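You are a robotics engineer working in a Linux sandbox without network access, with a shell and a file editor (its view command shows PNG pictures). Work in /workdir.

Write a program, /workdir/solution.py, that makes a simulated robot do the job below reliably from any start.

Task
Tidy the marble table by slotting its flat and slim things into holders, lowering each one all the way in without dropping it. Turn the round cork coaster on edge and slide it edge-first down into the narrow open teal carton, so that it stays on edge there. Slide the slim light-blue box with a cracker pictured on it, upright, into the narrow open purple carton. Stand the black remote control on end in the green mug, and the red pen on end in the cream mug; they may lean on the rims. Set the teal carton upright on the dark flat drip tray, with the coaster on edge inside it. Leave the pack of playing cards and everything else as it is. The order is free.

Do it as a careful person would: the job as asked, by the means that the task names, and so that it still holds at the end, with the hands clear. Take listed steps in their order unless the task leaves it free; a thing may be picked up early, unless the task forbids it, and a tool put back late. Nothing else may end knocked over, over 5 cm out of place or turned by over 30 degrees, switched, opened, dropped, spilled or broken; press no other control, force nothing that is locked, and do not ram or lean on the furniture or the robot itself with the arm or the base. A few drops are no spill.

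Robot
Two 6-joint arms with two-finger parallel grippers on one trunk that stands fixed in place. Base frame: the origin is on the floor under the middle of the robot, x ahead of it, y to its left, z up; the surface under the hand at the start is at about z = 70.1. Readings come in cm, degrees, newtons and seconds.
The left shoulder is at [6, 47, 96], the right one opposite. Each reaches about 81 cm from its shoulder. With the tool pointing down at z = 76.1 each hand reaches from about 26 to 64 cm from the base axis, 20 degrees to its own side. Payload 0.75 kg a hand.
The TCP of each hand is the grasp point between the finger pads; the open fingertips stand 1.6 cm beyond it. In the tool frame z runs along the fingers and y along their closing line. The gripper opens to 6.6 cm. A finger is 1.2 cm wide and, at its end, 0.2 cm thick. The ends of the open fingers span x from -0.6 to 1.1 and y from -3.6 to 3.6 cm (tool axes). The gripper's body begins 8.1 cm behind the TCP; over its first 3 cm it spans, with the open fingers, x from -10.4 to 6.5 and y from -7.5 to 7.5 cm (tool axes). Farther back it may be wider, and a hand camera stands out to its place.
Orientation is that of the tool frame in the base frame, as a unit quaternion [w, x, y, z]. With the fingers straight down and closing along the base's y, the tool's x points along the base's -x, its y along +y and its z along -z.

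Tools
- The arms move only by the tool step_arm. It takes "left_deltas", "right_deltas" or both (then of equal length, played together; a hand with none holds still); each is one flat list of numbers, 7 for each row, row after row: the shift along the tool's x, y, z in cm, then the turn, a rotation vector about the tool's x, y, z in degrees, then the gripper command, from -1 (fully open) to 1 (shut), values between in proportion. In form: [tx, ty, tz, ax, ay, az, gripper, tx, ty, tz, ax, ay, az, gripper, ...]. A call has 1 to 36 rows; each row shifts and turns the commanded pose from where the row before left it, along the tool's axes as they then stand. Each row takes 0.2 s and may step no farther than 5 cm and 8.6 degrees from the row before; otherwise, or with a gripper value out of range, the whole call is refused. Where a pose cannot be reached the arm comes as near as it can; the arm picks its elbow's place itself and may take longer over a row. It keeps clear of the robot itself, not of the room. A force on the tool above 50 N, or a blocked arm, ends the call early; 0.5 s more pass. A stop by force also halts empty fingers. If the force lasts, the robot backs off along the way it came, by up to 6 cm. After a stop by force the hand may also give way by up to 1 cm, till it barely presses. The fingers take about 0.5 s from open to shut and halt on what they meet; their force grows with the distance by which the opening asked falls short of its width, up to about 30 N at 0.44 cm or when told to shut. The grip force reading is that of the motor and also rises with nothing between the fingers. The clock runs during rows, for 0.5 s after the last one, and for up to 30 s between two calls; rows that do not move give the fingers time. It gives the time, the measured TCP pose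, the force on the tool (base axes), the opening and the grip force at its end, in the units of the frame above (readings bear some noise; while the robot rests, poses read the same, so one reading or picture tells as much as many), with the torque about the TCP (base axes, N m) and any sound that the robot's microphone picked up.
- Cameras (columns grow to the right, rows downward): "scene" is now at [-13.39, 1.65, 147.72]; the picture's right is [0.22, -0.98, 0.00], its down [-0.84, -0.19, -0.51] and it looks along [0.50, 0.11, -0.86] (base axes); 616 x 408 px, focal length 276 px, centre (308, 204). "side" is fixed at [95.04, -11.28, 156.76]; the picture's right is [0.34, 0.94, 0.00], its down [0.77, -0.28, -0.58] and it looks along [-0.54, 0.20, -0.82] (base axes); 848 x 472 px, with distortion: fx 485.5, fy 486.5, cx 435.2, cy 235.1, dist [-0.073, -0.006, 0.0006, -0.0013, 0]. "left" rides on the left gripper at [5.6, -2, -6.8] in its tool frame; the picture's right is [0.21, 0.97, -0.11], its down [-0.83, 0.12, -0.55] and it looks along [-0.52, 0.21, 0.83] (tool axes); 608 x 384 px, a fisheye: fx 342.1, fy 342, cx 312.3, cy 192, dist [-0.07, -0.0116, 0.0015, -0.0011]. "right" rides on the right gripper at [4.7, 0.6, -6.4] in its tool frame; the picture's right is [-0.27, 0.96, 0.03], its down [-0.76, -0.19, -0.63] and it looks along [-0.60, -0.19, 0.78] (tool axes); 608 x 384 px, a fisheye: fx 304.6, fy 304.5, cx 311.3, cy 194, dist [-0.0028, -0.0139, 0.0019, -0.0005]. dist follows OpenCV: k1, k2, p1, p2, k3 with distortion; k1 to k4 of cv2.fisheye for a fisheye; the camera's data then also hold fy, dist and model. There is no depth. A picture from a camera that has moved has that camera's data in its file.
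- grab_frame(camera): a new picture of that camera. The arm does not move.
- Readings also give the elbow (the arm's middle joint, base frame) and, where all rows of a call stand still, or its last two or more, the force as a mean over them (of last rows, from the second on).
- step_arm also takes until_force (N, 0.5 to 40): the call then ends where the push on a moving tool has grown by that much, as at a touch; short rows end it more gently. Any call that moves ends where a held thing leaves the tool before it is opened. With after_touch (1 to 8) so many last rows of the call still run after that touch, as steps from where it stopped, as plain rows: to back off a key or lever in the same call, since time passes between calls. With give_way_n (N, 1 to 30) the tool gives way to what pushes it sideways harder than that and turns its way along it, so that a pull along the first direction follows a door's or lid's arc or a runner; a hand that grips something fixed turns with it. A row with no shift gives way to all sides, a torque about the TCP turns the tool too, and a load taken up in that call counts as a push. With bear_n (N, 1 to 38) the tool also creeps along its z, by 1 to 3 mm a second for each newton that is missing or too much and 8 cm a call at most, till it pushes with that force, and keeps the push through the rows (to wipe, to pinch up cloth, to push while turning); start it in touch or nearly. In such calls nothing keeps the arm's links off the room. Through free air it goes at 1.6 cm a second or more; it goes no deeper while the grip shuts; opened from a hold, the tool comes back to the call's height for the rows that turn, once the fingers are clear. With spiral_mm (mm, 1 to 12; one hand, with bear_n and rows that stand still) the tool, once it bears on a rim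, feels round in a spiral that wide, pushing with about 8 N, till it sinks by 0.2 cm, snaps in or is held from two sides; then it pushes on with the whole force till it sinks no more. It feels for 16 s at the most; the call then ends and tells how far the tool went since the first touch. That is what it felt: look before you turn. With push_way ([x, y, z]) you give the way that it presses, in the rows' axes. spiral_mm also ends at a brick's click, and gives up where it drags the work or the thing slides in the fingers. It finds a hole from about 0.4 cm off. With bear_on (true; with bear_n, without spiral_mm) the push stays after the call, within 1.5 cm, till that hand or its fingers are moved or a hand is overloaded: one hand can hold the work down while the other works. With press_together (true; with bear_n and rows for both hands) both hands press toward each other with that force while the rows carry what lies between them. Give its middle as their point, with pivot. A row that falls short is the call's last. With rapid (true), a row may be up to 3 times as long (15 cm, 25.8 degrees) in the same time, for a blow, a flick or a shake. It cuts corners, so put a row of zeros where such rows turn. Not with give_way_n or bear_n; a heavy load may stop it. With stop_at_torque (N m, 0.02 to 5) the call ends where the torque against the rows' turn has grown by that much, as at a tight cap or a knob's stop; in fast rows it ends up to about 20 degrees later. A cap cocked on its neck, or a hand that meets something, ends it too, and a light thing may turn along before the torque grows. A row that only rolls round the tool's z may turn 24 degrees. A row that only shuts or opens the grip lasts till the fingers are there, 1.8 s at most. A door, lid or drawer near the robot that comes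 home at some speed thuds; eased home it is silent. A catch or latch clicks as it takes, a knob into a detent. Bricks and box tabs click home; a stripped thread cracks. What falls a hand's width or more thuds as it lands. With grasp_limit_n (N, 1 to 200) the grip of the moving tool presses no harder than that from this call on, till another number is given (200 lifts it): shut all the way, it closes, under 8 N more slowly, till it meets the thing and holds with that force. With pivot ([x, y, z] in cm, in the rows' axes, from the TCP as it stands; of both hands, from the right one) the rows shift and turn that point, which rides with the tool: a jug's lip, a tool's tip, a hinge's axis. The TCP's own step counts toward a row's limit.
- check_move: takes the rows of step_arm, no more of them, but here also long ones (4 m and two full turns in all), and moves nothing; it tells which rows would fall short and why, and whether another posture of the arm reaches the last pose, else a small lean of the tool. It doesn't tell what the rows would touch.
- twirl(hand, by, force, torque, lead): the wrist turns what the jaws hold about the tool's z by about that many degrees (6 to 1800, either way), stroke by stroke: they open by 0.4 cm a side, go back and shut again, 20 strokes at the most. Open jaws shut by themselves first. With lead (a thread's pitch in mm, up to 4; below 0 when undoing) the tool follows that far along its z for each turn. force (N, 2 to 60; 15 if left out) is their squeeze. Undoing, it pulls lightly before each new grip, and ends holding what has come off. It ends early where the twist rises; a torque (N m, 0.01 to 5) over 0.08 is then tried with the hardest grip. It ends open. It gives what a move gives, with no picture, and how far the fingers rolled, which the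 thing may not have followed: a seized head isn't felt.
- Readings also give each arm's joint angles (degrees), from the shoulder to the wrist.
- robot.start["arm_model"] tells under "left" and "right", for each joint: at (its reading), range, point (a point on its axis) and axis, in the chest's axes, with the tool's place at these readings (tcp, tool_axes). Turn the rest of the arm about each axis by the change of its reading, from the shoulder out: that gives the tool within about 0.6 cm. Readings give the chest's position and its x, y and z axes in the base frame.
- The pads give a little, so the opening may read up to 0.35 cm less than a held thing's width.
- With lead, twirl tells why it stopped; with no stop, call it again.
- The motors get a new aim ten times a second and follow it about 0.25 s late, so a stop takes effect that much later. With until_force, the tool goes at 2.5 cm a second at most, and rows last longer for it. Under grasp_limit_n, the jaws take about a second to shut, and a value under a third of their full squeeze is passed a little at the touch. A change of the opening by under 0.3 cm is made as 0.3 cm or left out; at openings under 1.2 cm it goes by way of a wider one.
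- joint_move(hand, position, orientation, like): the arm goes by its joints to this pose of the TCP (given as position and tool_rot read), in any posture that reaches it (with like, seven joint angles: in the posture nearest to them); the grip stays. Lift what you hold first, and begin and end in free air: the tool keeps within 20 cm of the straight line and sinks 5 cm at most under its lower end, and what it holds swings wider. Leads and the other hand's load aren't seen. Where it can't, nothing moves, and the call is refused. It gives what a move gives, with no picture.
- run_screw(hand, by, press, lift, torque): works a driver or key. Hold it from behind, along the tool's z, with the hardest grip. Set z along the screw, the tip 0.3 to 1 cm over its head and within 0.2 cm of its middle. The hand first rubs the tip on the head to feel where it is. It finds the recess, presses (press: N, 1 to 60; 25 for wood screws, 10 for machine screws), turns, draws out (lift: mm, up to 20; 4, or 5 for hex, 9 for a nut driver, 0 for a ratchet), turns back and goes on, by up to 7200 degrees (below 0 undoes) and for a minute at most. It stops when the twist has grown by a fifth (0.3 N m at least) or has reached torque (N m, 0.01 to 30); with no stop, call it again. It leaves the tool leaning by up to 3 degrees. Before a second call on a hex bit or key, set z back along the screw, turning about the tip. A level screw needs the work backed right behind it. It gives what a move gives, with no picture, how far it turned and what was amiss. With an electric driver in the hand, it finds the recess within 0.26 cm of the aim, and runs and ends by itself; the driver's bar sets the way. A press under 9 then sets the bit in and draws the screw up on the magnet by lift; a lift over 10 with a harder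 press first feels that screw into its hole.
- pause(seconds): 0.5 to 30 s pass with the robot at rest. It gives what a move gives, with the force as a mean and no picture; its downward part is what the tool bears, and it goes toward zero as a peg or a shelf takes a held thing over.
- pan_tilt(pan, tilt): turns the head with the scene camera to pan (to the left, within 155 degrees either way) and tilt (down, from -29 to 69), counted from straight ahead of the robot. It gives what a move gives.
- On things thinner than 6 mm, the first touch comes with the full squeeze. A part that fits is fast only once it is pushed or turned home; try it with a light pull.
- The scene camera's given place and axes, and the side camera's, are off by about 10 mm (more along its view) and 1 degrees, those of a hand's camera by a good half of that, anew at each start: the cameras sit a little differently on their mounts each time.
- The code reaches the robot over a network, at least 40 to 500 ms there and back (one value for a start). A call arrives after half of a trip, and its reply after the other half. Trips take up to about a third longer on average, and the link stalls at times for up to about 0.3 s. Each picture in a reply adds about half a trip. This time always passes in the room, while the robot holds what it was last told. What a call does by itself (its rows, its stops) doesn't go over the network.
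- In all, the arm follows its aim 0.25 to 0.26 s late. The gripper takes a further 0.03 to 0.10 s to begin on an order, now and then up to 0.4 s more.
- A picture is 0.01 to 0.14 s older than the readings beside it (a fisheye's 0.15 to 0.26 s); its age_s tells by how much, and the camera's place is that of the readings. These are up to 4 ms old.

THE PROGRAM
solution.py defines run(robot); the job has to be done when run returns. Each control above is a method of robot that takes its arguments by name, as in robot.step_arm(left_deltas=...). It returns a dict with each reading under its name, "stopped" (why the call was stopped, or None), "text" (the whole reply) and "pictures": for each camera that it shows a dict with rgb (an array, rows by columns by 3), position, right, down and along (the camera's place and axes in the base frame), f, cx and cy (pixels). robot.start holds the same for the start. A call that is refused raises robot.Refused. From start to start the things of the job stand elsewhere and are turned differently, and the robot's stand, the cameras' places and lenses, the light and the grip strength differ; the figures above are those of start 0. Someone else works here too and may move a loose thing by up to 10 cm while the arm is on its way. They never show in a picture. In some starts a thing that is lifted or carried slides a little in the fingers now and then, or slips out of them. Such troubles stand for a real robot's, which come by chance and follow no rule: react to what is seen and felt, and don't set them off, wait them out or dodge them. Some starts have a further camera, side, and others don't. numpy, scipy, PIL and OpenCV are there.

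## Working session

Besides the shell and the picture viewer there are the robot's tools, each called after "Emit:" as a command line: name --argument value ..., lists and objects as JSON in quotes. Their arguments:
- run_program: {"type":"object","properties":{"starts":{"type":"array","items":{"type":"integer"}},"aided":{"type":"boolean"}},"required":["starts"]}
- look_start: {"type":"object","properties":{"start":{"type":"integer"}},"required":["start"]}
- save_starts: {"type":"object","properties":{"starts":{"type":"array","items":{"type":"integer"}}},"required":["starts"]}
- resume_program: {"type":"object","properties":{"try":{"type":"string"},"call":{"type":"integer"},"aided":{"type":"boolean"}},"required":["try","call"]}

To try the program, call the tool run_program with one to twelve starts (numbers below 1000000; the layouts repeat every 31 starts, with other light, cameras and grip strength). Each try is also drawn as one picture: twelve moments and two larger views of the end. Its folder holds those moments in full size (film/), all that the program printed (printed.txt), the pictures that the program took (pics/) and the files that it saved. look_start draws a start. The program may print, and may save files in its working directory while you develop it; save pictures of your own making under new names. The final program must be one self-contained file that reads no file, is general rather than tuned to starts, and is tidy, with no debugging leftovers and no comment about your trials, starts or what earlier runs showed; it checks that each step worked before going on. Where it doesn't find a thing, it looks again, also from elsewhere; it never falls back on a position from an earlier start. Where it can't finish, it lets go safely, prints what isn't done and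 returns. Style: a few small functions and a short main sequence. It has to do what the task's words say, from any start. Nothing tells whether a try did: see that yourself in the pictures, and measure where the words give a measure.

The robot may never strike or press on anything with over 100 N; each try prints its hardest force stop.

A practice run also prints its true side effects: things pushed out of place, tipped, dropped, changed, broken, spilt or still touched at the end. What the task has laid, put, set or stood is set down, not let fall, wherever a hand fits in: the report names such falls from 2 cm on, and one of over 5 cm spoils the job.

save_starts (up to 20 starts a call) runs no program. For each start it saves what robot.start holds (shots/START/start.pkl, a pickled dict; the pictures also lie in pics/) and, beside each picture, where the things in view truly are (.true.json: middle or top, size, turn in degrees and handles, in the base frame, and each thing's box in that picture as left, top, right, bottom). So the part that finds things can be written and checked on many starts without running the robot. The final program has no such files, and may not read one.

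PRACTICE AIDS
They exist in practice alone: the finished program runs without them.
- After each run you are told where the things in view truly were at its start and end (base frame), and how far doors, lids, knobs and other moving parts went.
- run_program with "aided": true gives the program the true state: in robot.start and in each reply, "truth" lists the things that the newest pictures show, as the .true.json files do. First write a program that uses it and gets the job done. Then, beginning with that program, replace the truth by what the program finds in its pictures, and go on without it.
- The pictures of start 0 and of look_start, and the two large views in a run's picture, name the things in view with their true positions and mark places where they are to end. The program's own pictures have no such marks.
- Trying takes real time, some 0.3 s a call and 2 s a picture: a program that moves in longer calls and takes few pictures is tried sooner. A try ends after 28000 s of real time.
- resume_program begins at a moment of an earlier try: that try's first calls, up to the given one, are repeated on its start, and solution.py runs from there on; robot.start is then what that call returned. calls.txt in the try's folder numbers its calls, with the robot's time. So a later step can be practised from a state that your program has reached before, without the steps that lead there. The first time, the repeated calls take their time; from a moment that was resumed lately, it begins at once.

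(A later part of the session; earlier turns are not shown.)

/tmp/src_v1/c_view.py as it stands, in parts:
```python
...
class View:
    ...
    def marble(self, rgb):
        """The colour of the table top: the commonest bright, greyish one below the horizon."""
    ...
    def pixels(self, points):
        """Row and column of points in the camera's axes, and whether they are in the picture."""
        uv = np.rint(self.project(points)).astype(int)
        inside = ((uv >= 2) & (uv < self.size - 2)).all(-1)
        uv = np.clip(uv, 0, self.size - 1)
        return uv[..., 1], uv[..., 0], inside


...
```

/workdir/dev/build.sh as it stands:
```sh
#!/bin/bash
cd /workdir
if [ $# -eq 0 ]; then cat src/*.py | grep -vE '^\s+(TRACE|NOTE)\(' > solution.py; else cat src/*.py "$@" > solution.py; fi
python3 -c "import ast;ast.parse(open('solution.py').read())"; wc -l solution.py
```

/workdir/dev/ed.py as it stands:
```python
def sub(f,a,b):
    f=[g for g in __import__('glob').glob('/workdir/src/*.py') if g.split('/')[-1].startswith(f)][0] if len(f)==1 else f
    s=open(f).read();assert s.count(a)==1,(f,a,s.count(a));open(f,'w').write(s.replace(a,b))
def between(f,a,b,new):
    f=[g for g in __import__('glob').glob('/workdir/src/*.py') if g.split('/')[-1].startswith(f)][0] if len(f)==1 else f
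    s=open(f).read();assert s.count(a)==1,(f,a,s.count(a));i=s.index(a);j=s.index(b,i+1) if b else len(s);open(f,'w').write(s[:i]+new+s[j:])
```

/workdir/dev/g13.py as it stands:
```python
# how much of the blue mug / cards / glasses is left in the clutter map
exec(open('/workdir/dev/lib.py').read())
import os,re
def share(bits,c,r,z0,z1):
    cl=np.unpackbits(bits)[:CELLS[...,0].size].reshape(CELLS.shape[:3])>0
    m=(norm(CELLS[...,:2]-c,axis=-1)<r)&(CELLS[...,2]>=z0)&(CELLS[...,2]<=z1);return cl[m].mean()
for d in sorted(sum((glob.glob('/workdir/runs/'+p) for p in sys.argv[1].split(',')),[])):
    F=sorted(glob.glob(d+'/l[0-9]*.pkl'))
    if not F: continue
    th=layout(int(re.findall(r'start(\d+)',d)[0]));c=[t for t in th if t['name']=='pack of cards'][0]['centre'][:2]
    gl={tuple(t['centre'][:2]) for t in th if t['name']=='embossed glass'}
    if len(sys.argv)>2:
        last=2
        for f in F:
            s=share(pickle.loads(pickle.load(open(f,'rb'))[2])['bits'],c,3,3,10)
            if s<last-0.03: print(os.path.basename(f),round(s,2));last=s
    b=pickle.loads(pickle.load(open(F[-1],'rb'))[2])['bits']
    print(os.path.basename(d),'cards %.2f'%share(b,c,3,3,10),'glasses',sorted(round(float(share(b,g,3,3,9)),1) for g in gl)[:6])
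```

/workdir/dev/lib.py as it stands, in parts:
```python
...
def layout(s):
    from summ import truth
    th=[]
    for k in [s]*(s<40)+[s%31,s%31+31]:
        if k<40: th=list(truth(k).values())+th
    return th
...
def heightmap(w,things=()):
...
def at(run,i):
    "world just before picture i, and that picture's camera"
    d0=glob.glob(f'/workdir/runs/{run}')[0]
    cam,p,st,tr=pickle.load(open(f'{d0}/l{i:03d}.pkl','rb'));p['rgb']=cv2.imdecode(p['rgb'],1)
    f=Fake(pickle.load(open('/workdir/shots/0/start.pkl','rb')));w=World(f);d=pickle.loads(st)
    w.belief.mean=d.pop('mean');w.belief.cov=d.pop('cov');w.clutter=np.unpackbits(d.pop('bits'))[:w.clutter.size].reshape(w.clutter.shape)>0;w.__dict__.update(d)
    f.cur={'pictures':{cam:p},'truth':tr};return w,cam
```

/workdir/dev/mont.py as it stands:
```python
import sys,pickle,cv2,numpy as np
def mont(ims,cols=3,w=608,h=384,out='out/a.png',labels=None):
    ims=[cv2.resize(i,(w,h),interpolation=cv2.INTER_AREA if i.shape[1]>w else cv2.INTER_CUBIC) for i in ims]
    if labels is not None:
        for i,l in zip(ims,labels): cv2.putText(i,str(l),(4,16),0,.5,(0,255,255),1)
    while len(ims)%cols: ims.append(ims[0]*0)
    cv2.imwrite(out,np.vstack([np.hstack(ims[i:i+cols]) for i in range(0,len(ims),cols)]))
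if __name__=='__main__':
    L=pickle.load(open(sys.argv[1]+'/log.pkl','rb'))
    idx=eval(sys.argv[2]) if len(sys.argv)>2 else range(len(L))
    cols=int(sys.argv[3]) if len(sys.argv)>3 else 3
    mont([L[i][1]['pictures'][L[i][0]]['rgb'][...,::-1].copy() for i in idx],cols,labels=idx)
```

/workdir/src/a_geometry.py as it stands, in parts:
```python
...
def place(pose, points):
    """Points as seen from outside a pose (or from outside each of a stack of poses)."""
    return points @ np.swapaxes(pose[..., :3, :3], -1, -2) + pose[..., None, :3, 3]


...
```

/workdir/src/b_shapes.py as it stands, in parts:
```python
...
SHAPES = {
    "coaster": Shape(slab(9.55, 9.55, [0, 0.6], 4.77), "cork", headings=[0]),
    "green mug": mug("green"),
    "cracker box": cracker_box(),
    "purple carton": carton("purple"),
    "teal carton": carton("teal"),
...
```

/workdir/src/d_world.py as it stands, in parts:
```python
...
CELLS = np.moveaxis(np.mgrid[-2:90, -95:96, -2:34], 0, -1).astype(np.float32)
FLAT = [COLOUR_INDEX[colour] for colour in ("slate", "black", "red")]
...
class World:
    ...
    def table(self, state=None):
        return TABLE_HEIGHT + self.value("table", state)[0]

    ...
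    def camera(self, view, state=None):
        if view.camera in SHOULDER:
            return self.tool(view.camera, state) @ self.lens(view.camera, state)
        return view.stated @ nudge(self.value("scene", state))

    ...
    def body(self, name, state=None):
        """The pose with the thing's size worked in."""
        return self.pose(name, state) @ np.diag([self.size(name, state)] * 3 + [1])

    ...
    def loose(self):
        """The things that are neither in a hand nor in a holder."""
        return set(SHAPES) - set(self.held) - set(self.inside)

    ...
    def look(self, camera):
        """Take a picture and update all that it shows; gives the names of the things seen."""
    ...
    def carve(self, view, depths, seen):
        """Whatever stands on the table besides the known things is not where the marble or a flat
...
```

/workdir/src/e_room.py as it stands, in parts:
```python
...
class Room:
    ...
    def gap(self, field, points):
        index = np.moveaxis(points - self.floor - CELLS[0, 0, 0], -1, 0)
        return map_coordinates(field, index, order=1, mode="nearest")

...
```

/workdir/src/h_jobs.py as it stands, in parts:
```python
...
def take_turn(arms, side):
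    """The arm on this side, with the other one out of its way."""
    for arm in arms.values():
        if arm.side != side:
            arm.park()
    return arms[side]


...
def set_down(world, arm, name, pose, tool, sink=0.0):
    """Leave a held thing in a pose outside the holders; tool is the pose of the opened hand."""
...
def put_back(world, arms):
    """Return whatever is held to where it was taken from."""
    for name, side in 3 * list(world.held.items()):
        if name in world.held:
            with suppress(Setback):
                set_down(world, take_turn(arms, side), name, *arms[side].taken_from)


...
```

```bash
cd /workdir && cat src/h_jobs.py
```

```text
# ---------------------------------------------------------------- the job

HOVER = 4.5
ROUNDS, ATTEMPTS = 2, 8


def take_turn(arms, side):
    """The arm on this side, with the other one out of its way."""
    for arm in arms.values():
        if arm.side != side:
            arm.park()
    return arms[side]


def survey(world, arms, margin):
    """Look over the table with each hand's camera, to a margin beyond the things known so far."""
    ys = [world.middle(name)[Y] for name in world.known] or [-40, 40]
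    points = lattice([22, 68], [min(ys) - margin, max(ys) + margin], [world.table()] * 2, 5)
    weights = np.ones(len(points))
    for side in arms:
        arm = take_turn(arms, side)
        for _ in range(5):
            closeness = weights / (1 + (norm(points - SHOULDER[side], axis=1) / 60)**6)
            near = facing(side, closeness @ points / closeness.sum())
            weights *= 1 - 0.6 * arm.aim_at(points, near, 30, lambda eyes: weights)
            world.look(side)
    arm.park()
    world.look("scene")


def first_look(world):
    world.reply = world.robot.pan_tilt(pan=world.reply["head pan, tilt"][0], tilt=52)
    for camera in ("scene", *SHOULDER):
        world.look(camera)


def find(world, arms, name):
    """Look farther and farther afield for a thing whose place is not known."""
    if world.missing(name):
        world.look("scene")
    for margin in (10, 25, 40):
        if world.missing(name):
            survey(world, arms, margin)
            world.vain_searches[name] += 1
    del world.vain_searches[name]
    if world.missing(name):
        raise DeadEnd(f"the {name} is nowhere to be seen")


def points_round(world, names, count):
    """Points that take in these things with a margin."""
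    points = np.vstack([place(world.body(name), SHAPES[name].points) for name in names])
    return (points + 0.3 * (points - points.mean(0)))[::len(points) // count]


def inspect(world, arm, name, tool):
    """Look at a thing from near a tool pose, then from elsewhere, until it is seen."""
    whole = world.inside.get(name, name)
    points, room = points_round(world, [whole], 40), Room(world, whole, name)
    near, above = world.joints(arm.side, tool), facing(arm.side, world.middle(name))
    near = near if joint_room(near) > 0 else above
    for posture, freedom in ((near, 10), (near, 25), (above, 25)):
        arm.aim_at(points, posture, freedom, lambda eyes: 0.2 + room.in_sight(points, eyes))
        if name in world.look(arm.side):
            return
        world.look("scene")
    world.lose(name, world.pose(name))
    world.vain_searches[name] += 1
    raise Setback(f"the {name} is not where it was")


def confirm(world, arm, name, target):
    """Look that a thing has stayed where it was; gives whether it was seen, and how far the tool
    is from target()."""
    before = target()
    seen = world.look(arm.side)
    if world.held:
        seen |= world.look(OTHER[arm.side])
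    if not seen >= {name, *world.held}:
        seen |= world.look("scene")
    change = step_between(before, target())
    miss = step_between(world.tool(arm.side), target())
    NOTE("confirm", name, name in seen, change.round(1), miss.round(1))
    if name in world.lost or norm(change[:3]) > 2 or norm(change[3:]) > 10:
        raise Setback(f"the {name} or the load has shifted")
    return name in seen, norm(miss[:3]) + 0.05 * norm(miss[3:])


def home_in(world, arm, name, target):
    """Take the tool to target(), which is reckoned anew after each look at the named thing.
    The first time that it does not show from there, it is looked for from elsewhere."""
    arm.slide(target())
    for _ in range(3):
        arm.settle()
        seen, miss = confirm(world, arm, name, target)
        if not seen and name not in world.doubted:
            world.doubted.add(name)
            raise Setback(f"the {name} does not show where it should")
        arm.slide(target())
        if miss < 0.7:
            break
    world.doubted.discard(name)
    arm.settle()


def raised(tool, opening, height):
    """A pose this much higher, and far enough out for the hand to pass the platform."""
    return shift(overhang(place(tool, hand_points(opening))), 0, height) @ tool


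def reach_for(world, arm, name, approach, opening):
    """Bring the fingers down to a thing, to the pose approach in its axes."""
    def target():
        return world.pose(name) @ approach

    def hover():
        if name == "coaster":
            return target() @ shift(z=-BACK_OFF)
        return raised(target(), opening, HOVER)

    planned, arm.opening = target(), opening
    inspect(world, arm, name, raised(planned, opening, LIFT))
    change = step_between(planned, target())
    if norm(change[:3]) > 1 or norm(change[3:]) > 8:
        raise Setback(f"the {name} has been moved")
    above = raised(target(), opening, LIFT)
    arm.travel(world.joints(arm.side, above))
    arm.way_out = [hover(), shift(z=4) @ hover(), above]
    arm.slide(arm.way_out[1])
    confirm(world, arm, name, hover)
    home_in(world, arm, name, hover)
    arm.slide(target(), pace=0.6, free=False)
    if confirm(world, arm, name, target)[1] > 1.3:
        world.missed[name].append(approach)
        raise Setback(f"the fingers did not get to the {name}")


def check_grip(world, arm, name):
    """Make sure that a thing is still between the fingers."""
    if name in world.held and not arm.grips(JOBS[name].width):
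        resting = arm.taken_from[0]
        world.lose(name, shift(*(world.pose(name) - resting)[:2, 3]) @ resting)
    if name not in world.held:
        raise Setback(f"the {name} slipped out of the fingers")


def pick(world, arm, name, plan):
    """Grasp a thing and lift it. The coaster is raised as the fingers level it, and a hand that
    leans sideways sinks as its lower finger closes."""
    job = JOBS[name]
    reach_for(world, arm, name, plan.approach, job.opening)
    tool = world.tool(arm.side, q=arm.wanted)
    upright = abs(tool[Z, Y])
    rise = (5.8 * np.tan(np.arccos(upright)) if name == "coaster"
            else -upright * (job.opening - job.width) / 2)
    if name == "cracker box":
        arm.pinch(job.width * world.size(name), job.force)
    else:
        arm.opening = 0.0
        with suppress(Setback):
            arm.slide(shift(z=rise) @ tool, pace=0.5, free=False, grasp_limit_n=job.force)
        arm.grip(0.0)
    if not arm.grips(job.width) or arm.width() > 1.1 * job.width + 0.7:
        arm.slide(tool, pace=0.5, free=False)
        arm.grip(job.opening)
        world.missed[name].append(plan.approach)
        raise Setback(f"the fingers missed the {name}")
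    x, _, z = (inv(world.tool(arm.side)) @ world.pose(name) @ plan.hold)[:3, 3]
    short = np.eye(4) if name == "coaster" else shift(x, 0, z)
    arm.taken_from = world.pose(name), tool, rise
    world.put(name, world.tool(arm.side) @ short @ inv(plan.hold), IN_GRIP, arm.side)
    NOTE(world.look(arm.side))
    out = overhang(np.r_[place(world.body(name), SHAPES[name].corners), place(tool, hand_points(job.width))])
    arm.way_out = [shift(out, 0, height) @ tool for height in (rise + 1, LIFT)]
    arm.withdraw()
    check_grip(world, arm, name)
    world.look(arm.side)


def push(world, arm, name, plan):
    """Slide a thing over the table with the shut fingers, and look where it has got to."""
    reach_for(world, arm, name, plan.approach, 0.0)
    end = world.pose(name) @ plan.end
    arm.way_out = [raised(end, 0.0, LIFT)]
    arm.slide(end, pace=0.4, free=False)
    world.put(name, plan.outcome, UNPLACED)
    arm.withdraw()
    inspect(world, arm, name, world.tool(arm.side))


def present_hold(world, name):
    return inv(world.pose(name)) @ world.tool(world.held[name])


def let_go(world, arm, name, pose, holder=None, sink=0.0):
    """Open the fingers round a thing, sinking meanwhile, so that it comes to rest in this pose;
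    then take the hand clear and see that the thing stays."""
    check_grip(world, arm, name)
    tool = shift(z=-sink) @ world.tool(arm.side, q=arm.wanted)
    world.put(name, pose, IN_HOLDER, holder)
    back = tool @ shift(z=-BACK_OFF)
    arm.way_out = [back, shift(z=min(JOBS[name].depth, 6)) @ back]
    arm.opening = JOBS[name].opening if sink else min(arm.width() + 2.4, OPEN)
    arm.slide(tool, pace=0.5, free=False)
    arm.unwedge()
    arm.withdraw()
    if name not in world.look(OTHER[arm.side]) and name not in world.look("scene"):
        inspect(world, arm, name, shift(z=LIFT) @ tool)


def set_down(world, arm, name, pose, tool, sink=0.0):
    """Leave a held thing in a pose outside the holders; tool is the pose of the opened hand."""
    arm.travel(world.joints(arm.side, shift(z=LIFT) @ tool))
    arm.way_out = [shift(z=LIFT) @ tool]
    arm.slide(shift(z=sink + 2.5) @ tool)
    arm.settle()
    with suppress(Setback):
        arm.slide(shift(z=sink) @ tool, pace=0.4, free=False)
    let_go(world, arm, name, pose, sink=sink)


def put_back(world, arms):
    """Return whatever is held to where it was taken from."""
    for name, side in 3 * list(world.held.items()):
        if name in world.held:
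            with suppress(Setback):
                set_down(world, take_turn(arms, side), name, *arms[side].taken_from)


def best_seat(world, name):
    """The pose in its holder's axes in which the held thing is best set."""
    room = Room(world, name)
    goals, cost = goals_for(world, room, name)
    cost += setting_cost(room, name, world.held[name], goals @ present_hold(world, name))
    if np.isinf(cost.min()):
        raise BadHold(f"the {name} cannot be put in as it is held")
    return inv(world.pose(HOLDER[name])) @ goals[cost.argmin()]


def slot_in(world, arms, name):
    """Lower a held thing all the way into its holder, with the other hand watching, and let go."""
    arm = take_turn(arms, world.held[name])
    holder, depth = HOLDER[name], JOBS[name].depth

    def seated(height=0.0):
        return shift(z=height) @ world.pose(holder) @ seat @ present_hold(world, name)

    seat = best_seat(world, name)
    inspect(world, arm, holder, seated(depth + 5))
    seat = best_seat(world, name)
    arm.travel(world.joints(arm.side, seated(depth + 5)))
    arm.way_out = [seated(depth + 5)]
    check_grip(world, arm, name)
    arms[OTHER[arm.side]].watch(points_round(world, [name, holder], 24))
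    confirm(world, arm, holder, seated)
    if norm(step_between(arm.way_out[0], seated(depth + 5)) / [2, 2, 2, 8, 8, 8]) > 1:
        raise Setback(f"the {name} or the {holder} has shifted")
    home_in(world, arm, holder, lambda: seated(depth + 1.5))
    arm.way_out = [seated(depth + 1.5), seated(depth + 5)]
    for height in sorted({max(depth - 1.7, 1.2), 1.2}, reverse=True):
        arm.slide(seated(height), pace=0.6, free=False)
        confirm(world, arm, holder, seated)
        sinking = world.tool(arm.side)[Z, 3] - seated()[Z, 3]
        if sinking > height + 1.3:
            raise BadHold(f"the {name} caught on the {holder}")
    arm.slide(shift(z=-sinking) @ world.tool(arm.side), pace=0.3, free=False)
    let_go(world, arm, name, world.pose(name), None if holder == "tray" else holder)


def is_covered(world, holder):
    """Whether the coaster may still be lying on top of this holder."""
    if holder != "purple carton":
        return False
    return "coaster" not in world.known or norm(world.middle("coaster") - world.middle(holder)) < 8


def advance(world, arms, name):
    """Make one move that brings a thing into its holder, or to where that can be done."""
    if set(world.held) - {name}:
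        raise DeadEnd("a hand is not free")
    for needed in [name, HOLDER[name]] + ["purple carton"] * (name == "coaster"):
        find(world, arms, needed)
    if is_covered(world, HOLDER[name]):
        raise DeadEnd(f"the coaster still covers the {HOLDER[name]}")
    if name not in world.held:
        plan = make_plan(world, name)
        NOTE("PLAN", name, plan.side, round(plan.cost, 1), type(plan).__name__, getattr(plan, 'goal', None) is not None)
        if np.isinf(plan.cost):
            raise DeadEnd(f"there is no room to take the {name}")
        arm = take_turn(arms, plan.side)
        if isinstance(plan, Push):
            return push(world, arm, name, plan)
        pick(world, arm, name, plan)
        if plan.goal is not None:
            return set_down(world, arm, name, plan.goal, plan.goal @ present_hold(world, name))
    return slot_in(world, arms, name)


def is_done(world, name):
    """Whether a thing was last seen within the tray's rim, or with its foot deep in its holder."""
    holder = HOLDER[name]
    if world.missing(name) or holder not in world.known or name in world.held:
        return False
    corners = place(inv(world.pose(holder)) @ world.body(name), SHAPES[name].corners)
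    if holder == "tray":
        return (np.abs(corners[:, :2]) < [11.8, 7.8]).all()
    x, y, z = corners[corners[:, Z].argmin()]
    return z < 5.5 and SHAPES[holder].gap(np.array([x, y, 4])) < (name in world.inside)


def back_away(world, arms):
    """Take the hands out of tight places, and see what they still hold."""
    for arm in arms.values():
        with suppress(Setback):
            arm.withdraw()
    for name, side in list(world.held.items()):
        with suppress(Setback):
            check_grip(world, arms[side], name)


def stow(world, arms, name):
    """Bring a thing into its holder, beginning afresh after each setback; the hands end empty."""
    for _ in range(ATTEMPTS):
        if is_done(world, name):
            break
        try:
            advance(world, arms, name)
        except Setback as setback:
            print(f"Setback: {setback}.")
            back_away(world, arms)
            if isinstance(setback, BadHold):
                put_back(world, arms)
            if isinstance(setback, DeadEnd):
                break
    put_back(world, arms)


def finish(world, arms):
    """Take the hands clear and tell what is left undone."""
    for arm in arms.values():
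        with suppress(Setback):
            arm.park()
    world.look("scene")
    for name in JOBS:
        if not is_done(world, name):
            print(f"Not done: putting the {name} in its place, the {HOLDER[name]}.")


def run(robot):
    world = World(robot)
    arms = {side: Arm(world, side) for side in SHOULDER}
    first_look(world)
    with suppress(Setback):
        survey(world, arms, 15)
    for _ in range(ROUNDS):
        for name in JOBS:
            stow(world, arms, name)
    finish(world, arms)
```

```bash
cd /workdir && export OMP_NUM_THREADS=1 && python3 - <<'E'
exec(open('dev/ed.py').read())
between('d','    def carve(','    def let_time_pass','''    def carve(self, view, depths, seen):
        """Whatever stands on the table besides the known things is not where the marble or a flat
        thing shows through. Gloss on the robot or on a tall thing is not taken for marble."""
        flat = self.loose() & {"tray", "remote", "pen"}
        clear = view.colours[::2, ::2, FLAT].max(-1) > 0.5
        clear &= np.isfinite([depths[name] for name in seen & flat]).any(0)
        clear |= view.bare[::2, ::2]
        for name in set(depths) - flat:
            clear &= np.isinf(grey_erosion(depths[name], 11 if name in self.held else 1))
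        points = CELLS[self.clutter] + [0, 0, self.table()]
        row, column, inside = view.pixels(place(inv(self.camera(view)), points))
        free = inside & clear[row // 2, column // 2]
        for name in seen:
            plan = place(inv(self.body(name)), points) * [1, 1, 0] + SHAPES[name].middle * [0, 0, 1]
            free |= SHAPES[name].gap(plan) < (1.3 if "mug" in name or name in flat else 2.3)
        self.clutter[self.clutter] = ~free

''')
E
cat > dev/recarve.py <<'E'
# replay the carving of runs with the present code
exec(open('/workdir/dev/lib.py').read())
import os,re
def share(cl,c,r,z0,z1):
    m=(norm(CELLS[...,:2]-c,axis=-1)<r)&(CELLS[...,2]>=z0)&(CELLS[...,2]<=z1);return cl[m].mean()
ims=[];lab=[]
for run in sys.argv[2:]:
    N=len(glob.glob(f'runs/{run}/l[0-9]*.pkl'));th=layout(int(run[9:]));c=[t for t in th if t['name']=='pack of cards'][0]['centre'][:2]
    gl={tuple(t['centre'][:2]) for t in th if t['name']=='embossed glass'}
    cl=None;last=2
    for i in range(N):
        w,cam=at(run,i);old=w.clutter.copy()
        if cl is not None: w.clutter=cl
        w.look(cam);cl=w.clutter
        s=share(cl,c,3,3,10)
        if s<last-0.05: print(run,i,cam,round(s,2));last=s
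        if i==15: ims.append(heightmap(w,th));lab.append(run+' 15')
    print(run,'cards %.2f was %.2f'%(share(cl,c,3,3,10),share(old,c,3,3,10)),sorted(round(float(share(cl,g,3,3,9)),1) for g in gl)[:6],sorted(round(float(share(old,g,3,3,9)),1) for g in gl)[:6])
    ims.append(heightmap(w,th));lab.append(run)
mont(ims,2,760,368,labels=lab);os.rename('out/a.png',f'out/{sys.argv[1]}.png')
E
(python3 dev/recarve.py r1 039_start9 039_start136 039_start131 | head -30) & (sleep 3; python3 dev/recarve.py r2 039_start138 039_start135 | head -30); wait; python3 dev/g13.py '039*'
```

```text
039_start138 0 scene 0.9
039_start138 cards 0.90 was 0.69 [1.0] [0.9]
039_start135 0 scene 1.0
039_start135 cards 1.00 was 0.91 [0.4, 0.6, 0.6] [0.4, 0.6, 0.6]
039_start9 0 scene 1.0
039_start9 cards 1.00 was 0.42 [0.2, 0.8] [0.2, 0.8]
039_start136 0 scene 1.0
039_start136 cards 1.00 was 0.27 [0.7] [0.7]
039_start131 0 scene 1.0
039_start131 cards 1.00 was 0.75 [0.9, 1.0] [0.9, 1.0]
039_start127 cards 1.00 glasses [0.9, 0.9]
039_start131 cards 0.75 glasses [0.9, 1.0]
039_start132 cards 0.95 glasses [0.5, 0.8]
039_start133 cards 1.00 glasses [1.0, 1.0]
039_start134 cards 0.92 glasses [0.5, 0.8]
039_start135 cards 0.91 glasses [0.4, 0.6, 0.6]
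039_start136 cards 0.27 glasses [0.7]
039_start137 cards 0.99 glasses [0.8, 0.9]
039_start138 cards 0.69 glasses [0.9]
039_start139 cards 0.99 glasses [1.0, 1.0]
039_start140 cards 0.99 glasses [0.5, 1.0, 1.0]
039_start9 cards 0.42 glasses [0.2, 0.8]
```

View /workdir/out/r1.png

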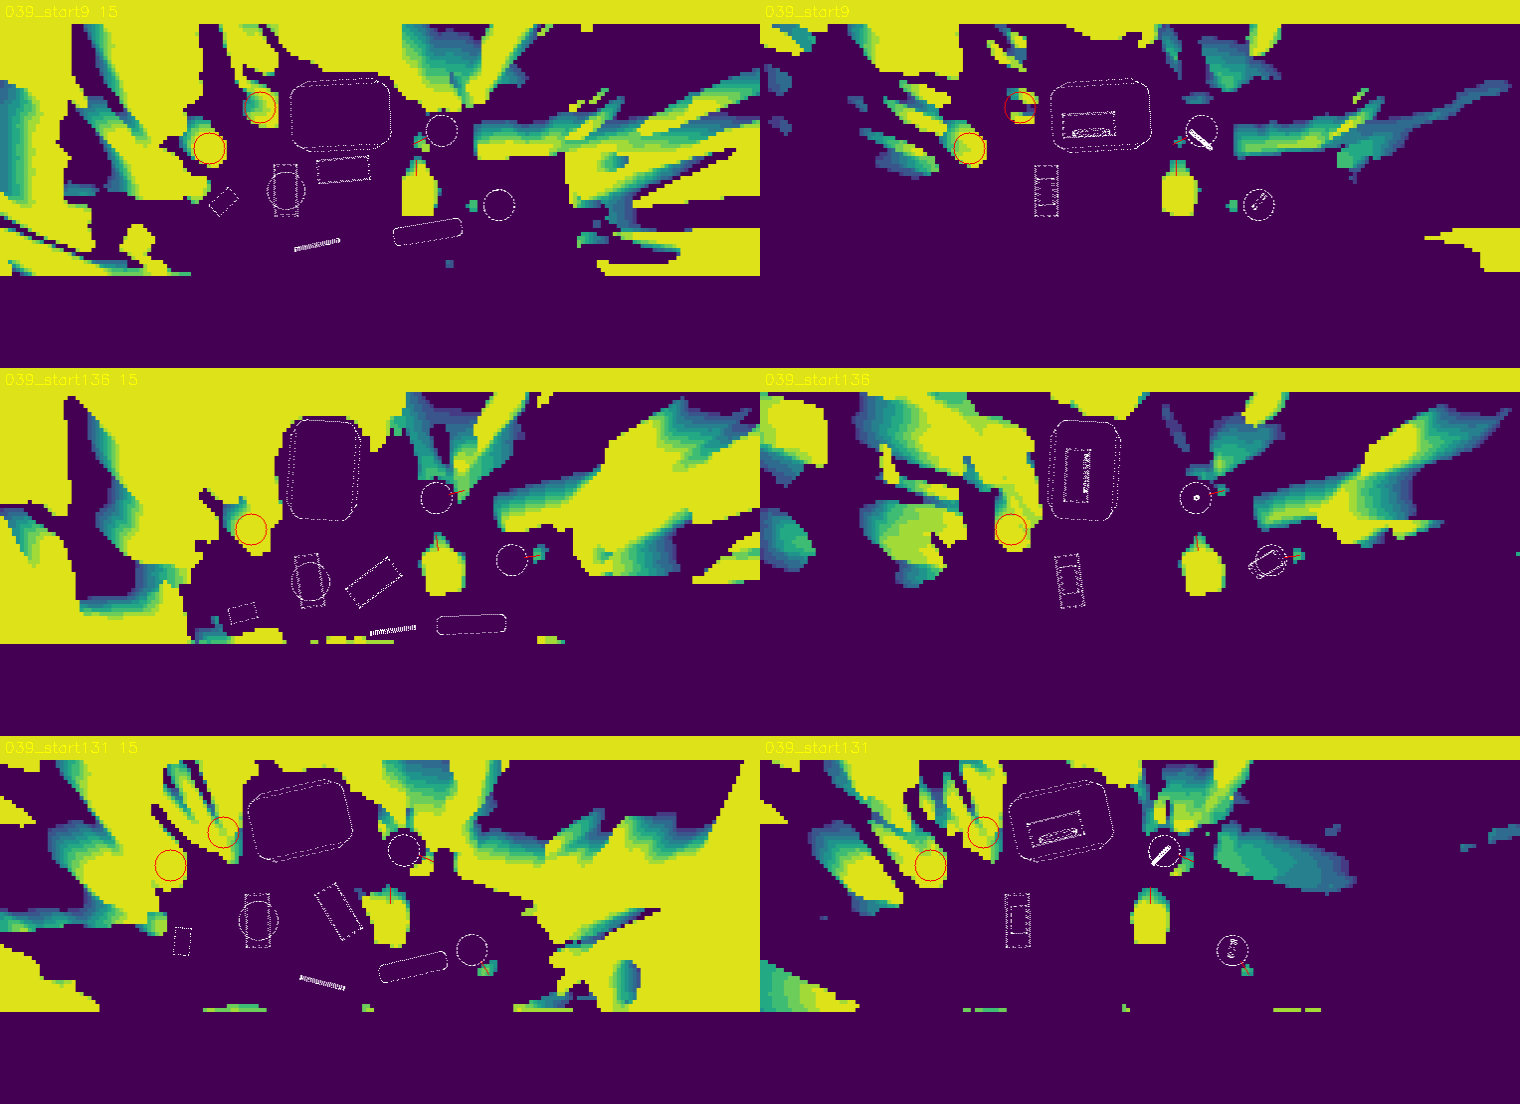

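```bash
cd /workdir && cat src/f_arm.py src/g_plan.py
```

```text
# ---------------------------------------------------------------- moving an arm

OPEN, NO_LIMIT = 6.6, 200
RANDOM = np.random.default_rng(0)
MIRROR = {"left": np.ones(6), "right": np.array([-1, 1, 1, -1, 1, -1])}
PARKED = np.array([50, -14, 100, 0, 90, 0])
LOOKING_DOWN = np.array([0, 10, 80, 0, 90, 0])


def facing(side, point):
    """A raised posture with the hand over the table, turned toward a point."""
    x, y = (point - SHOULDER[side])[:2]
    return LOOKING_DOWN + [np.degrees(np.arctan2(y, x)), 0, 0, 0, 0, 0]


class Setback(Exception):
    """A step did not work out."""


class BadHold(Setback):
    """A setback that calls for putting the thing down and taking it anew."""


class DeadEnd(Setback):
    """A setback that trying again at once would not mend."""


class Arm:
    """Takes an arm to wanted joint readings, allowing for the friction and sag of its joints."""

    def __init__(self, world, side):
        self.world, self.side, self.opening = world, side, OPEN
        self.way_out, self.taken_from = [], None
        self.extra_lag, self.forward = np.zeros((2, 6)), np.ones(6, bool)
        self.take_bearings()

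    def take_bearings(self):
        """Command the pose that the arm has, so that the rows to come start from a known one."""
        robot, reply, side = self.world.robot, self.world.reply, self.side
        self.aim, self.wanted = read_pose(reply, side), self.joints()
        with suppress(robot.Refused):
            self.world.reply = robot.joint_move(
                hand=side, position=list(reply[f"{side}_position"]),
                orientation=list(reply[f"{side}_tool_rot"]), like=list(reply[f"{side}_joint angles"]))

    def joints(self):
        return read_joints(self.world.reply, self.side)

    def width(self):
        return self.world.reply[f"{self.side}_width"]

    def grip_force(self):
        return self.world.reply[f"{self.side}_grip_force"]

    def grips(self, width):
        """Whether the fingers press on something that is not much thinner than this."""
        return self.width() > 0.5 * width and self.grip_force() > 0.8

    def lag(self, q):
        """By how much each joint will read more than it is told, going the way it last went."""
        load = np.sin(np.radians(q[1] + 11.3)) + 0.65 * np.sin(np.radians(q[1] + q[2]))
        usual = np.array([[0.15, 0.3 + 1.2 * load, 0.55, 0.25, 0.25, 0.25],
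                          [-0.15, -0.55, -0.35, -0.25, -0.25, -0.25]])
        return np.choose(self.forward, usual + self.extra_lag)

    def rows_to(self, pose):
        """Rows of step_arm that take the commanded pose to this one."""
        step, rows = step_between(self.aim, pose), []
        count, start = int(max(norm(step[:3]) / 4.8, norm(step[3:]) / 8.3)) + 1, self.aim
        for part in np.arange(1, count + 1) / count:
            before, self.aim = self.aim, start @ nudge(part * step)
            rows.append(step_between(before, self.aim))
        return rows

    def send(self, rows, **options):
        grip = 1 - 2 * self.opening / OPEN
        for first in range(0, len(rows), 36):
            deltas = [float(number) for row in rows[first:first + 36] for number in (*row, grip)]
            reply = self.world.robot.step_arm(**{f"{self.side}_deltas": deltas}, **options)
            self.world.reply = reply
            if reply["stopped"] or "out of reach" in reply["text"]:
                self.take_bearings()
                raise Setback(f"the {self.side} arm stopped: {reply['stopped'] or 'out of reach'}")

    def follow(self, path, free=True, **options):
        """Go through these postures; where the arm ends up free, learn from how far it is off."""
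        rows = []
        for q in path:
            self.forward = np.where(np.abs(q - self.wanted) > 0.03, q > self.wanted, self.forward)
            self.wanted = q
            rows += self.rows_to(tool_pose(self.side, q - self.lag(q)))
        self.send(rows + [np.zeros(6)], **options)
        miss = self.joints() - self.wanted
        if free:
            self.extra_lag[self.forward.astype(int), range(6)] += miss
            self.extra_lag = np.clip(self.extra_lag, -2, 2)

    def settle(self, tolerance=0.15):
        """Correct the joints that came to rest off the mark."""
        wanted = self.wanted
        for _ in range(3):
            self.wanted = q = self.joints()
            miss = step_between(tool_pose(self.side, q), tool_pose(self.side, wanted))
            if norm(miss[:3]) + 0.05 * norm(miss[3:]) < tolerance:
                break
            self.follow([np.where(np.abs(wanted - q) > [0.08, 0.08, 0.1, 0.2, 0.2, 0.4], wanted, q)])
        self.wanted = self.joints()

    def slide(self, *poses, pace=1.2, **options):
        """Take the tool in straight lines through these true poses, by pace cm a row."""
        start, path = self.world.tool(self.side, q=self.wanted), []
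        for pose in poses:
            step = step_between(start, pose)
            count = int(max(norm(step[:3]), norm(step[3:]) / 2.5) / pace) + 1
            path += [start @ nudge(part * step) for part in np.arange(1, count + 1) / count]
            start = pose
        path = self.world.joints(self.side, np.array(path))
        if joint_room(path).min() < -4:
            raise Setback(f"the {self.side} arm cannot reach there")
        self.follow(path, **options)

    def travel(self, goal):
        """Go to a posture by the joints, raised on the way as far as is needed to clear all."""
        if joint_room(goal) < -4:
            raise Setback(f"the {self.side} arm cannot reach there")
        start, room = self.wanted, Room(self.world)
        routes = []
        for rise in (0, 3, 6, 10, 15, 20, 30, 40):
            up = np.array([0, -rise, 0, 0, 0, 0])
            stops = np.array([start, start + up, goal + up, goal])
            stops[1:3] = np.maximum(stops[1:3], JOINT_MIN)
            path = np.vstack([np.linspace(a, b, int(norm((b - a) / [3, 3, 4, 6, 6, 7])) + 2)[1:]
                              for a, b in zip(stops, stops[1:]) if np.any(a != b)] or [goal])
            gaps = room.clearance(self.side, np.vstack([start, path]))
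            tools = tool_pose(self.side, np.vstack([start, path]))[:, :3, 3]
            needed = np.minimum(gaps[0] - 0.3 + 0.15 * norm(tools - tools[0], axis=1),
                                gaps[-1] - 0.3 + 0.15 * norm(tools - tools[-1], axis=1))
            routes.append((np.max(np.minimum(needed, 3.5) - gaps), path))
            if routes[-1][0] <= 0:
                break
        self.follow(min(routes, key=lambda route: route[0])[1])

    def view_quality(self, lenses, points):
        """How well each point would show from each pose of the hand's camera."""
        world, side, view = self.world, self.side, self.world.views[self.side]
        row, column, inside = view.pixels(place(inv(lenses), points))
        own = grey_erosion(world.cover(view, world.hand_parts(side) + world.load(side)), 5)
        sight = lenses[:, None, :3, 3] - points
        return (inside * np.isinf(own[row // 2, column // 2]) * ramp(unit(sight)[..., Z], 0.55, 9, 0.4)
                * np.minimum(1, 36 / norm(sight, axis=-1))**2)

    def aim_at(self, points, near, freedom, weigh=lambda eyes: 1):
        """Go to the posture, within some degrees of freedom from near, in which the camera has the
        best view of the points; gives how well each of them is in view.

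        weigh tells what each point counts for from each place of the camera."""
        world, side = self.world, self.side
        offsets = RANDOM.normal(size=(3000, 6)) * np.linspace(0, 1, 3000)[:, None]**0.5
        q = near + freedom * offsets * [0.8, 0.5, 0.6, 0.8, 0.8, 2]
        lenses = world.tool(side, q=q) @ world.lens(side)
        quality, room = self.view_quality(lenses, points), Room(world).clearance(side, q)
        worth = (quality * weigh(lenses[:, :3, 3])).sum(1)
        cost = (strain(q) + squeeze(room, np.clip(room[0] - 0.1, 0.5, 2.5), 5)
                + norm(offsets, axis=1) / 4)
        cost[lenses[:, Z, 3] < min(lenses[0, Z, 3] - 1, world.table() + 28)] = np.inf
        best = np.argmin(cost - 8 * worth / worth[np.isfinite(cost)].max(initial=1e-6))
        if np.isfinite(cost[best]):
            self.travel(q[best])
        return quality[best]

    def watch(self, points):
        """Aim at points round the other hand from the side of its fingers, past its arm."""
        world, other = self.world, OTHER[self.side]

        def weigh(eyes):
            sights = unit(eyes - points[:, None])
            hits = [[shape.hit(place(inv(pose), point)[0], rays @ pose[:3, :3])
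                     for point, rays in zip(points, sights)] for shape, pose in world.arm_parts(other)]
            return (np.isinf(hits).all(0) * (0.3 + np.abs(sights @ world.tool(other)[:3, Y]))).T

        self.aim_at(points, facing(self.side, points.mean(0)), 36, weigh)

    def withdraw(self):
        """Leave a tight place by the poses that were noted for it."""
        poses, self.way_out = self.way_out, []
        poses = [pose for pose in poses if joint_room(self.world.joints(self.side, pose)) > -3]
        if poses:
            self.slide(*poses, pace=0.8)

    def park(self):
        if norm(self.wanted - PARKED * MIRROR[self.side]) > 5:
            self.travel(PARKED * MIRROR[self.side])

    def grip(self, opening):
        self.opening = opening
        self.send([np.zeros(6)] * 2)

    def pinch(self, width, force):
        """Close the fingers on a fragile thing by ever narrower tries, until they press this hard.
        A limit on the grip would be passed at the touch."""
        posture = self.wanted
        for narrow in np.arange(width + 0.2, width - 0.5, -0.025):
            for opening in (narrow + 0.5, narrow):
                self.opening = opening
                with suppress(Setback):
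                    self.follow([posture], free=False, grasp_limit_n=NO_LIMIT)
            NOTE("touch", round(narrow, 3), self.width(), self.grip_force(), self.world.reply["stopped"])
            if self.grip_force() > force:
                break

    def unwedge(self):
        """If the opening fingers have met something, ease them off it."""
        self.grip(self.opening)
        if self.width() < self.opening - 0.25:
            self.grip(max(self.width() - 0.8, 0.5 * self.width()))


# ---------------------------------------------------------------- choosing grasps and goals

# For each thing: the opening to take it with, the grip force (N), the width that the shut
# fingers read, and how far it is lowered into its holder.
Job = namedtuple("Job", "opening force width depth")
JOBS = {
    "teal carton": Job(3.6, 10, 0.25, 2.5),
    "coaster": Job(4.0, 25, 0.5, 7.2),
    "cracker box": Job(OPEN, 2.8, 3.87, 7.2),
    "remote": Job(OPEN, 30, 4.5, 8.8),
    "pen": Job(3.6, 20, 0.9, 8.8),
}
Plan = namedtuple("Plan", "cost side approach hold goal")
Push = namedtuple("Push", "cost side approach end outcome")
FROM_ABOVE = turn(Y, 180) @ shift(-0.27, 0, -1.6)
CARTON_FLOOR, MUG_FLOOR, TRAY_FLOOR = 0.3, 0.7, 0.3
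LIFT, BACK_OFF, PUSH = 13.0, 4.0, 4.5
RELAY_COST, PUSH_COST = 2.5, 2.0


def choices(*options):
    """Every combination of the options, as one array for each of them."""
    return np.array(list(product(*options)), float).T


def upright_grasps(x, y, z, pitches):
    """Holds with the fingertips at these places and the pads along the thing's length."""
    x, y, pitch, flip = choices(x, y, pitches, [0, 180])
    tips = shift(x, y, z + 0.5 * np.abs(np.sin(np.radians(pitch))))
    return tips, turn(Y, pitch) @ turn(Z, flip) @ FROM_ABOVE, x, pitch


def rim_grasps(world):
    """Holds on the coaster's faces, where it overhangs the carton that it lies on."""
    carton = inv(world.pose("coaster")) @ world.pose("purple carton")
    side, heading, flip = choices([0, 180], range(-60, 61, 15), [0, 180])
    walls = carton @ turn(Z, side) @ shift(y=3.1 * world.size("purple carton"))
    tips = walls @ shift(inv(walls)[:, X, 3], 0.5 * np.abs(np.sin(np.radians(heading))))
    tips[:, Z, 3] = SHAPES["coaster"].middle[Z]
    bite = 4.8 * world.size("coaster") - norm(tips[:, :2, 3], axis=1)
    return (tips @ turn(Z, heading), turn(X, -90) @ turn(Z, flip) @ FROM_ABOVE,
            2 * squeeze(bite, 0.7, 1.9))


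def grasps(world, name):
    """Tool poses in the thing's axes: the holds, for each hold the slightly askew poses from which
    the closing fingers pull the thing into it, and the costs of those."""
    size, askew, extra = world.size(name), np.eye(4)[None], np.zeros(1)
    if name == "coaster":
        tips, hands, cost = rim_grasps(world)
        askew, extra = turn(X, [17, 23, 30, 37]), np.array([0, 0.1, 0.4, 1.2])
    elif name == "teal carton":
        tips, hands, x, pitch = upright_grasps([-2, 0, 2], [-2.8 * size, 2.8 * size],
                                               CARTON_HEIGHT * size - 2.4, range(-45, 46, 15))
        slant = np.radians(pitch)
        to_end_wall = 6.2 - np.abs(x + 2.2 * np.tan(slant)) - 1.5 / np.cos(slant)
        cost = squeeze(to_end_wall, 0.8, 2) + 0.1 * np.abs(x) + (pitch / 80)**2
    elif name == "cracker box":
        tips, hands, x, pitch = upright_grasps([0], [0], 12.5 * size - 3, range(-60, 61, 15))
        cost = (pitch / 80)**2
    elif name == "pen":
        tips, hands, x, pitch = upright_grasps([-4.6, -3.3, 3.3, 4.6], [0], -0.15, range(-48, 49, 12))
        cost = (pitch / 120)**2 + (x / 8)**2
        askew, extra = askew_poses(name, [0, -20, 20], [0, -9, 9, -17, 17])
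    else:
        tips, hands, x, pitch = upright_grasps([-4.5, -2.5, 2.5, 4.5], [0], 0.1, range(-48, 49, 12))
        cost = (pitch / 120)**2 + (x / 6)**2
        askew, extra = askew_poses(name, [0], [0, -6, 6, -11, 11])
    holds, palm = tips @ hands, hand_points(0)
    palm = place(holds, palm[palm[:, Z] < -5.5]) / size
    cost = cost + squeeze(SHAPES[name].gap(palm).min(-1), 0.3, 1.2)
    return holds, tips[:, None] @ askew @ hands[:, None], cost[:, None] + extra


def askew_poses(name, yaws, rolls):
    """Turns of the open hand that leave its lower fingertip at the same height, and their costs."""
    yaw, roll = choices(yaws, rolls)
    raised = shift(z=JOBS[name].opening / 2 * np.abs(np.sin(np.radians(roll))))
    cost = np.abs(yaw) / 40 + 1.4 * (roll / max(rolls))**2
    return raised @ turn(Z, yaw) @ turn(X, roll), cost


def seats(world, name):
    """Poses in its holder's axes in which a thing is all the way in, and their costs.
    The coaster is propped against a wall, so that it cannot topple."""
    size, shape = world.size(name), SHAPES[name]
    centred = shift(*-size * shape.middle)
    if name == "teal carton":
        x, y, yaw = choices(np.arange(-3, 3.1, 1.5), np.arange(-3, 3.1, 1.5), range(0, 360, 12))
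        poses = shift(x, y, TRAY_FLOOR) @ turn(Z, yaw)
        to_rim = ([11.3, 6.9] - np.abs(place(poses, size * shape.corners)[..., :2])).min((1, 2))
        return poses[to_rim > 0.3], 1.5 * squeeze(to_rim[to_rim > 0.3], 0.3, 2.5)
    if name == "cracker box":
        x, yaw = choices([-1.7, 0, 1.7], [0, 180])
        return shift(x, 0, CARTON_FLOOR) @ turn(Z, yaw), 0.2 * np.abs(x)
    if name == "coaster":
        wall, face, spin = choices([-1, 1], [-90, 90], range(0, 360, 10))
        propped = shift(0, wall, CARTON_FLOOR) @ turn(X, -8.5 * wall) @ shift(z=4.8 * size)
        poses = propped @ turn(X, face) @ turn(Z, spin) @ centred
        return poses, np.zeros(len(poses))
    most, length = (20, 14.2) if name == "pen" else (10, 17.5)
    yaw, lean, end = choices(range(0, 360, 15), np.linspace(-most, most, 5), [-1, 1])
    foot = turn(Z, yaw) @ shift(-4.4 * np.tan(np.radians(lean)), 0, MUG_FLOOR)
    standing = turn(Y, lean + 90 * end) @ shift(-end * length / 2, 0, -shape.middle[Z])
    return foot @ standing, 0.8 * (lean / most)**2


def taking_cost(room, name, side, tools):
    back = BACK_OFF if name == "coaster" else 0
    return room.cost(side, tools, JOBS[name].opening, back, LIFT)


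def setting_cost(room, name, side, tools):
    """The fingers stay above the holder's rim, and the hand's camera is best on top."""
    rim = place(room.world.body(HOLDER[name]), SHAPES[HOLDER[name]].corners)[:, Z].max()
    sunk = squeeze((tools @ shift(z=1.6))[..., Z, 3] - rim, -1.0, 0.8)
    blind = np.clip(-tools[..., Z, X], 0, 0.4)
    return sunk + blind + room.cost(side, tools, JOBS[name].opening, BACK_OFF, JOBS[name].depth + 5)


def ways_to_take(world, room, name, side):
    """For each hold: the hold, the best pose to close the fingers in, and its cost, which is
    higher where the hand is turned as in a grasp that has missed."""
    holds, approaches, cost = grasps(world, name)
    cost = cost + taking_cost(room, name, side, world.pose(name) @ approaches)
    for missed in world.missed[name]:
        cost += norm((approaches - missed)[..., :3, :3], axis=(-1, -2)) < 0.4
    return holds, approaches[range(len(holds)), cost.argmin(1)], cost.min(1)


def goals_for(world, room, name):
    """Where a thing may end; the carton goes where the coaster can still be slotted into it."""
    poses, cost = seats(world, name)
    poses = world.pose(HOLDER[name]) @ poses
    if name == "teal carton" and {"coaster", "purple carton"} <= set(world.known) - set(world.inside):
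        onward = []
        for side in SHOULDER:
            holds, _, taking = ways_to_take(world, Room(world, "coaster"), "coaster", side)
            tools = poses[:, None] @ seats(world, "coaster")[0] @ holds[taking.argmin()]
            onward.append(min(taking.min(), 6) + setting_cost(room, "coaster", side, tools).min(1))
        cost = cost + np.minimum(np.min(onward, axis=0), 12)
    return poses, cost


def lying_cost(world, room, name, poses):
    """The cost of having a thing on the table in these poses, near to or on top of others."""
    outline = place(poses, SHAPES[name].points[::8] * [1.15, 1, 0] + [0, 0, 2])
    gaps = [SHAPES[other].gap(place(inv(world.body(other)), outline - [0, 0, 1.5])).min(-1)
            for other in world.known if other != name]
    return room.crowding(outline) + squeeze(np.min(gaps, axis=0), 0.5, 3)


def free_spots(world, room, name):
    """The freest poses for a thing on the part of the table that the other things stand round."""
    middles = np.array([world.middle(other)[:2] for other in world.known])
    x, y, yaw = choices(range(26, 58, 4), range(-60, 61, 4), range(0, 360, 20))
    among = Delaunay(middles).find_simplex(np.c_[x, y]) >= 0
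    poses = (shift(x, y, world.table()) @ turn(Z, yaw))[among]
    cost = lying_cost(world, room, name, poses)
    return poses[cost <= cost.min() + 0.1]


def cheapest(ways, goals, setting):
    plans = []
    for side, (holds, approaches, taking) in ways.items():
        total = taking + setting[side]
        goal, hold = np.unravel_index(total.argmin(), total.shape)
        plans.append(Plan(total.min(), side, approaches[hold], holds[hold], goals[goal]))
    return min(plans, key=lambda plan: plan.cost)


def relay_plan(world, room, name, ways, setting):
    """Set a thing down where either hand can take it better."""
    spots, holds = free_spots(world, room, name), ways["left"][0]
    taking = {side: taking_cost(room, name, side, spots[:, None] @ holds) for side in ways}
    onward = np.min([taking[side] + setting[side].min(0) for side in ways], axis=(0, 2))
    cost = RELAY_COST + 1.5 * onward + lying_cost(world, room, name, spots)
    return cheapest(ways, spots, {side: taking[side] + cost[:, None] for side in ways})


def pushes(shape):
    """Places to push at on a slab's sides and corners, as poses whose y is the way of the push,
    and the moves of the slab that come of them."""
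    (length, width, _), gyration = shape.size, 0.26 * shape.size[X]
    places = np.r_[shift(length * np.array([-0.34, -0.2, 0, 0.2, 0.34]), -width / 2),
                   shift(length * np.array([-0.47, 0.47]), -0.43 * width) @ turn(Z, [-32, 32])]
    places = np.r_[places, turn(Z, 180) @ places]
    lever = -inv(places)[:, X, 3] / gyration
    moved = (PUSH - 1) / (1 + lever**2)
    x, y = moved * places[:, :2, Y].T
    return places, shift(x, y) @ turn(Z, np.degrees(moved * lever / gyration))


def push_plan(world, room, name, setting):
    """Push a flat thing sideways with the shut fingers, to where there is room to grasp it."""
    places, moves = pushes(SHAPES[name])
    outcomes, (_, approaches, cost) = world.pose(name) @ moves, grasps(world, name)
    onward = np.min([taking_cost(room, name, side, outcomes[:, None, None] @ approaches)
                     + cost + setting[side].min(0)[:, None] for side in SHOULDER], axis=(0, 2, 3))
    behind, heading, tilt, spin = choices([0.9, 1.7], range(0, 360, 30), [15, 25, 35, 45],
                                          range(0, 360, 20))
    hands = shift(0, -behind, 0.7) @ turn(Z, heading) @ turn(Y, tilt) @ turn(Z, spin) @ FROM_ABOVE
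    starts, ends = places[:, None] @ hands, places[:, None] @ shift(y=PUSH) @ hands
    fingers = np.vstack([finger.edges[0][::3] for finger in FINGERS.values()])
    gaps = np.array([SHAPES[name].gap(place(tools, fingers[fingers[:, Z] > -1])).min(-1) for tools in starts])
    cost = ((PUSH_COST + onward.clip(max=30) + lying_cost(world, room, name, outcomes))[:, None]
            + (tilt / 45)**2 + 6 * squeeze(gaps, -0.3, 0.5))
    plans = []
    for side in SHOULDER:
        total = cost + np.max([room.cost(side, world.pose(name) @ tools, 0, 0, LIFT)
                               for tools in (starts, ends)], axis=0)
        best = np.unravel_index(total.argmin(), total.shape)
        plans.append(Push(total.min(), side, starts[best], ends[best], outcomes[best[0]]))
    return min(plans, key=lambda plan: plan.cost)


def make_plan(world, name):
    """The best next move for a thing: a push, a plan that sets it down on the table at a goal,
    or a plan without a goal, which takes it straight to its holder."""
    room = Room(world, name)
    ways = {side: ways_to_take(world, room, name, side) for side in SHOULDER}
    holds, (goals, cost) = ways["left"][0], goals_for(world, room, name)
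    setting = {side: cost[:, None] + setting_cost(room, name, side, goals[:, None] @ holds)
               for side in SHOULDER}
    plans = [cheapest(ways, goals, setting)._replace(goal=None)]
    if plans[0].cost > RELAY_COST + 1 and name in ("cracker box", "remote", "pen"):
        plans.append(relay_plan(world, room, name, ways, setting))
    if plans[0].cost > PUSH_COST + 1 and name == "remote":
        plans.append(push_plan(world, room, name, setting))
    return min(plans, key=lambda plan: plan.cost)
```

```bash
cd /workdir && export OMP_NUM_THREADS=1 && python3 - <<'E'
exec(open('dev/ed.py').read())
between('h','def put_back(','def best_seat','''def put_back(world, arms):
    """Return whatever is held to where it was taken from; its grasp counts as a missed one."""
    for name, side in 3 * list(world.held.items()):
        if name in world.held:
            pose, tool, sink = arms[side].taken_from
            world.missed[name].append(inv(pose) @ tool)
            with suppress(Setback):
                set_down(world, take_turn(arms, side), name, pose, tool, sink)


''')
E
dev/build.sh dev/hooks.py
```

```text
1904 solution.py
```

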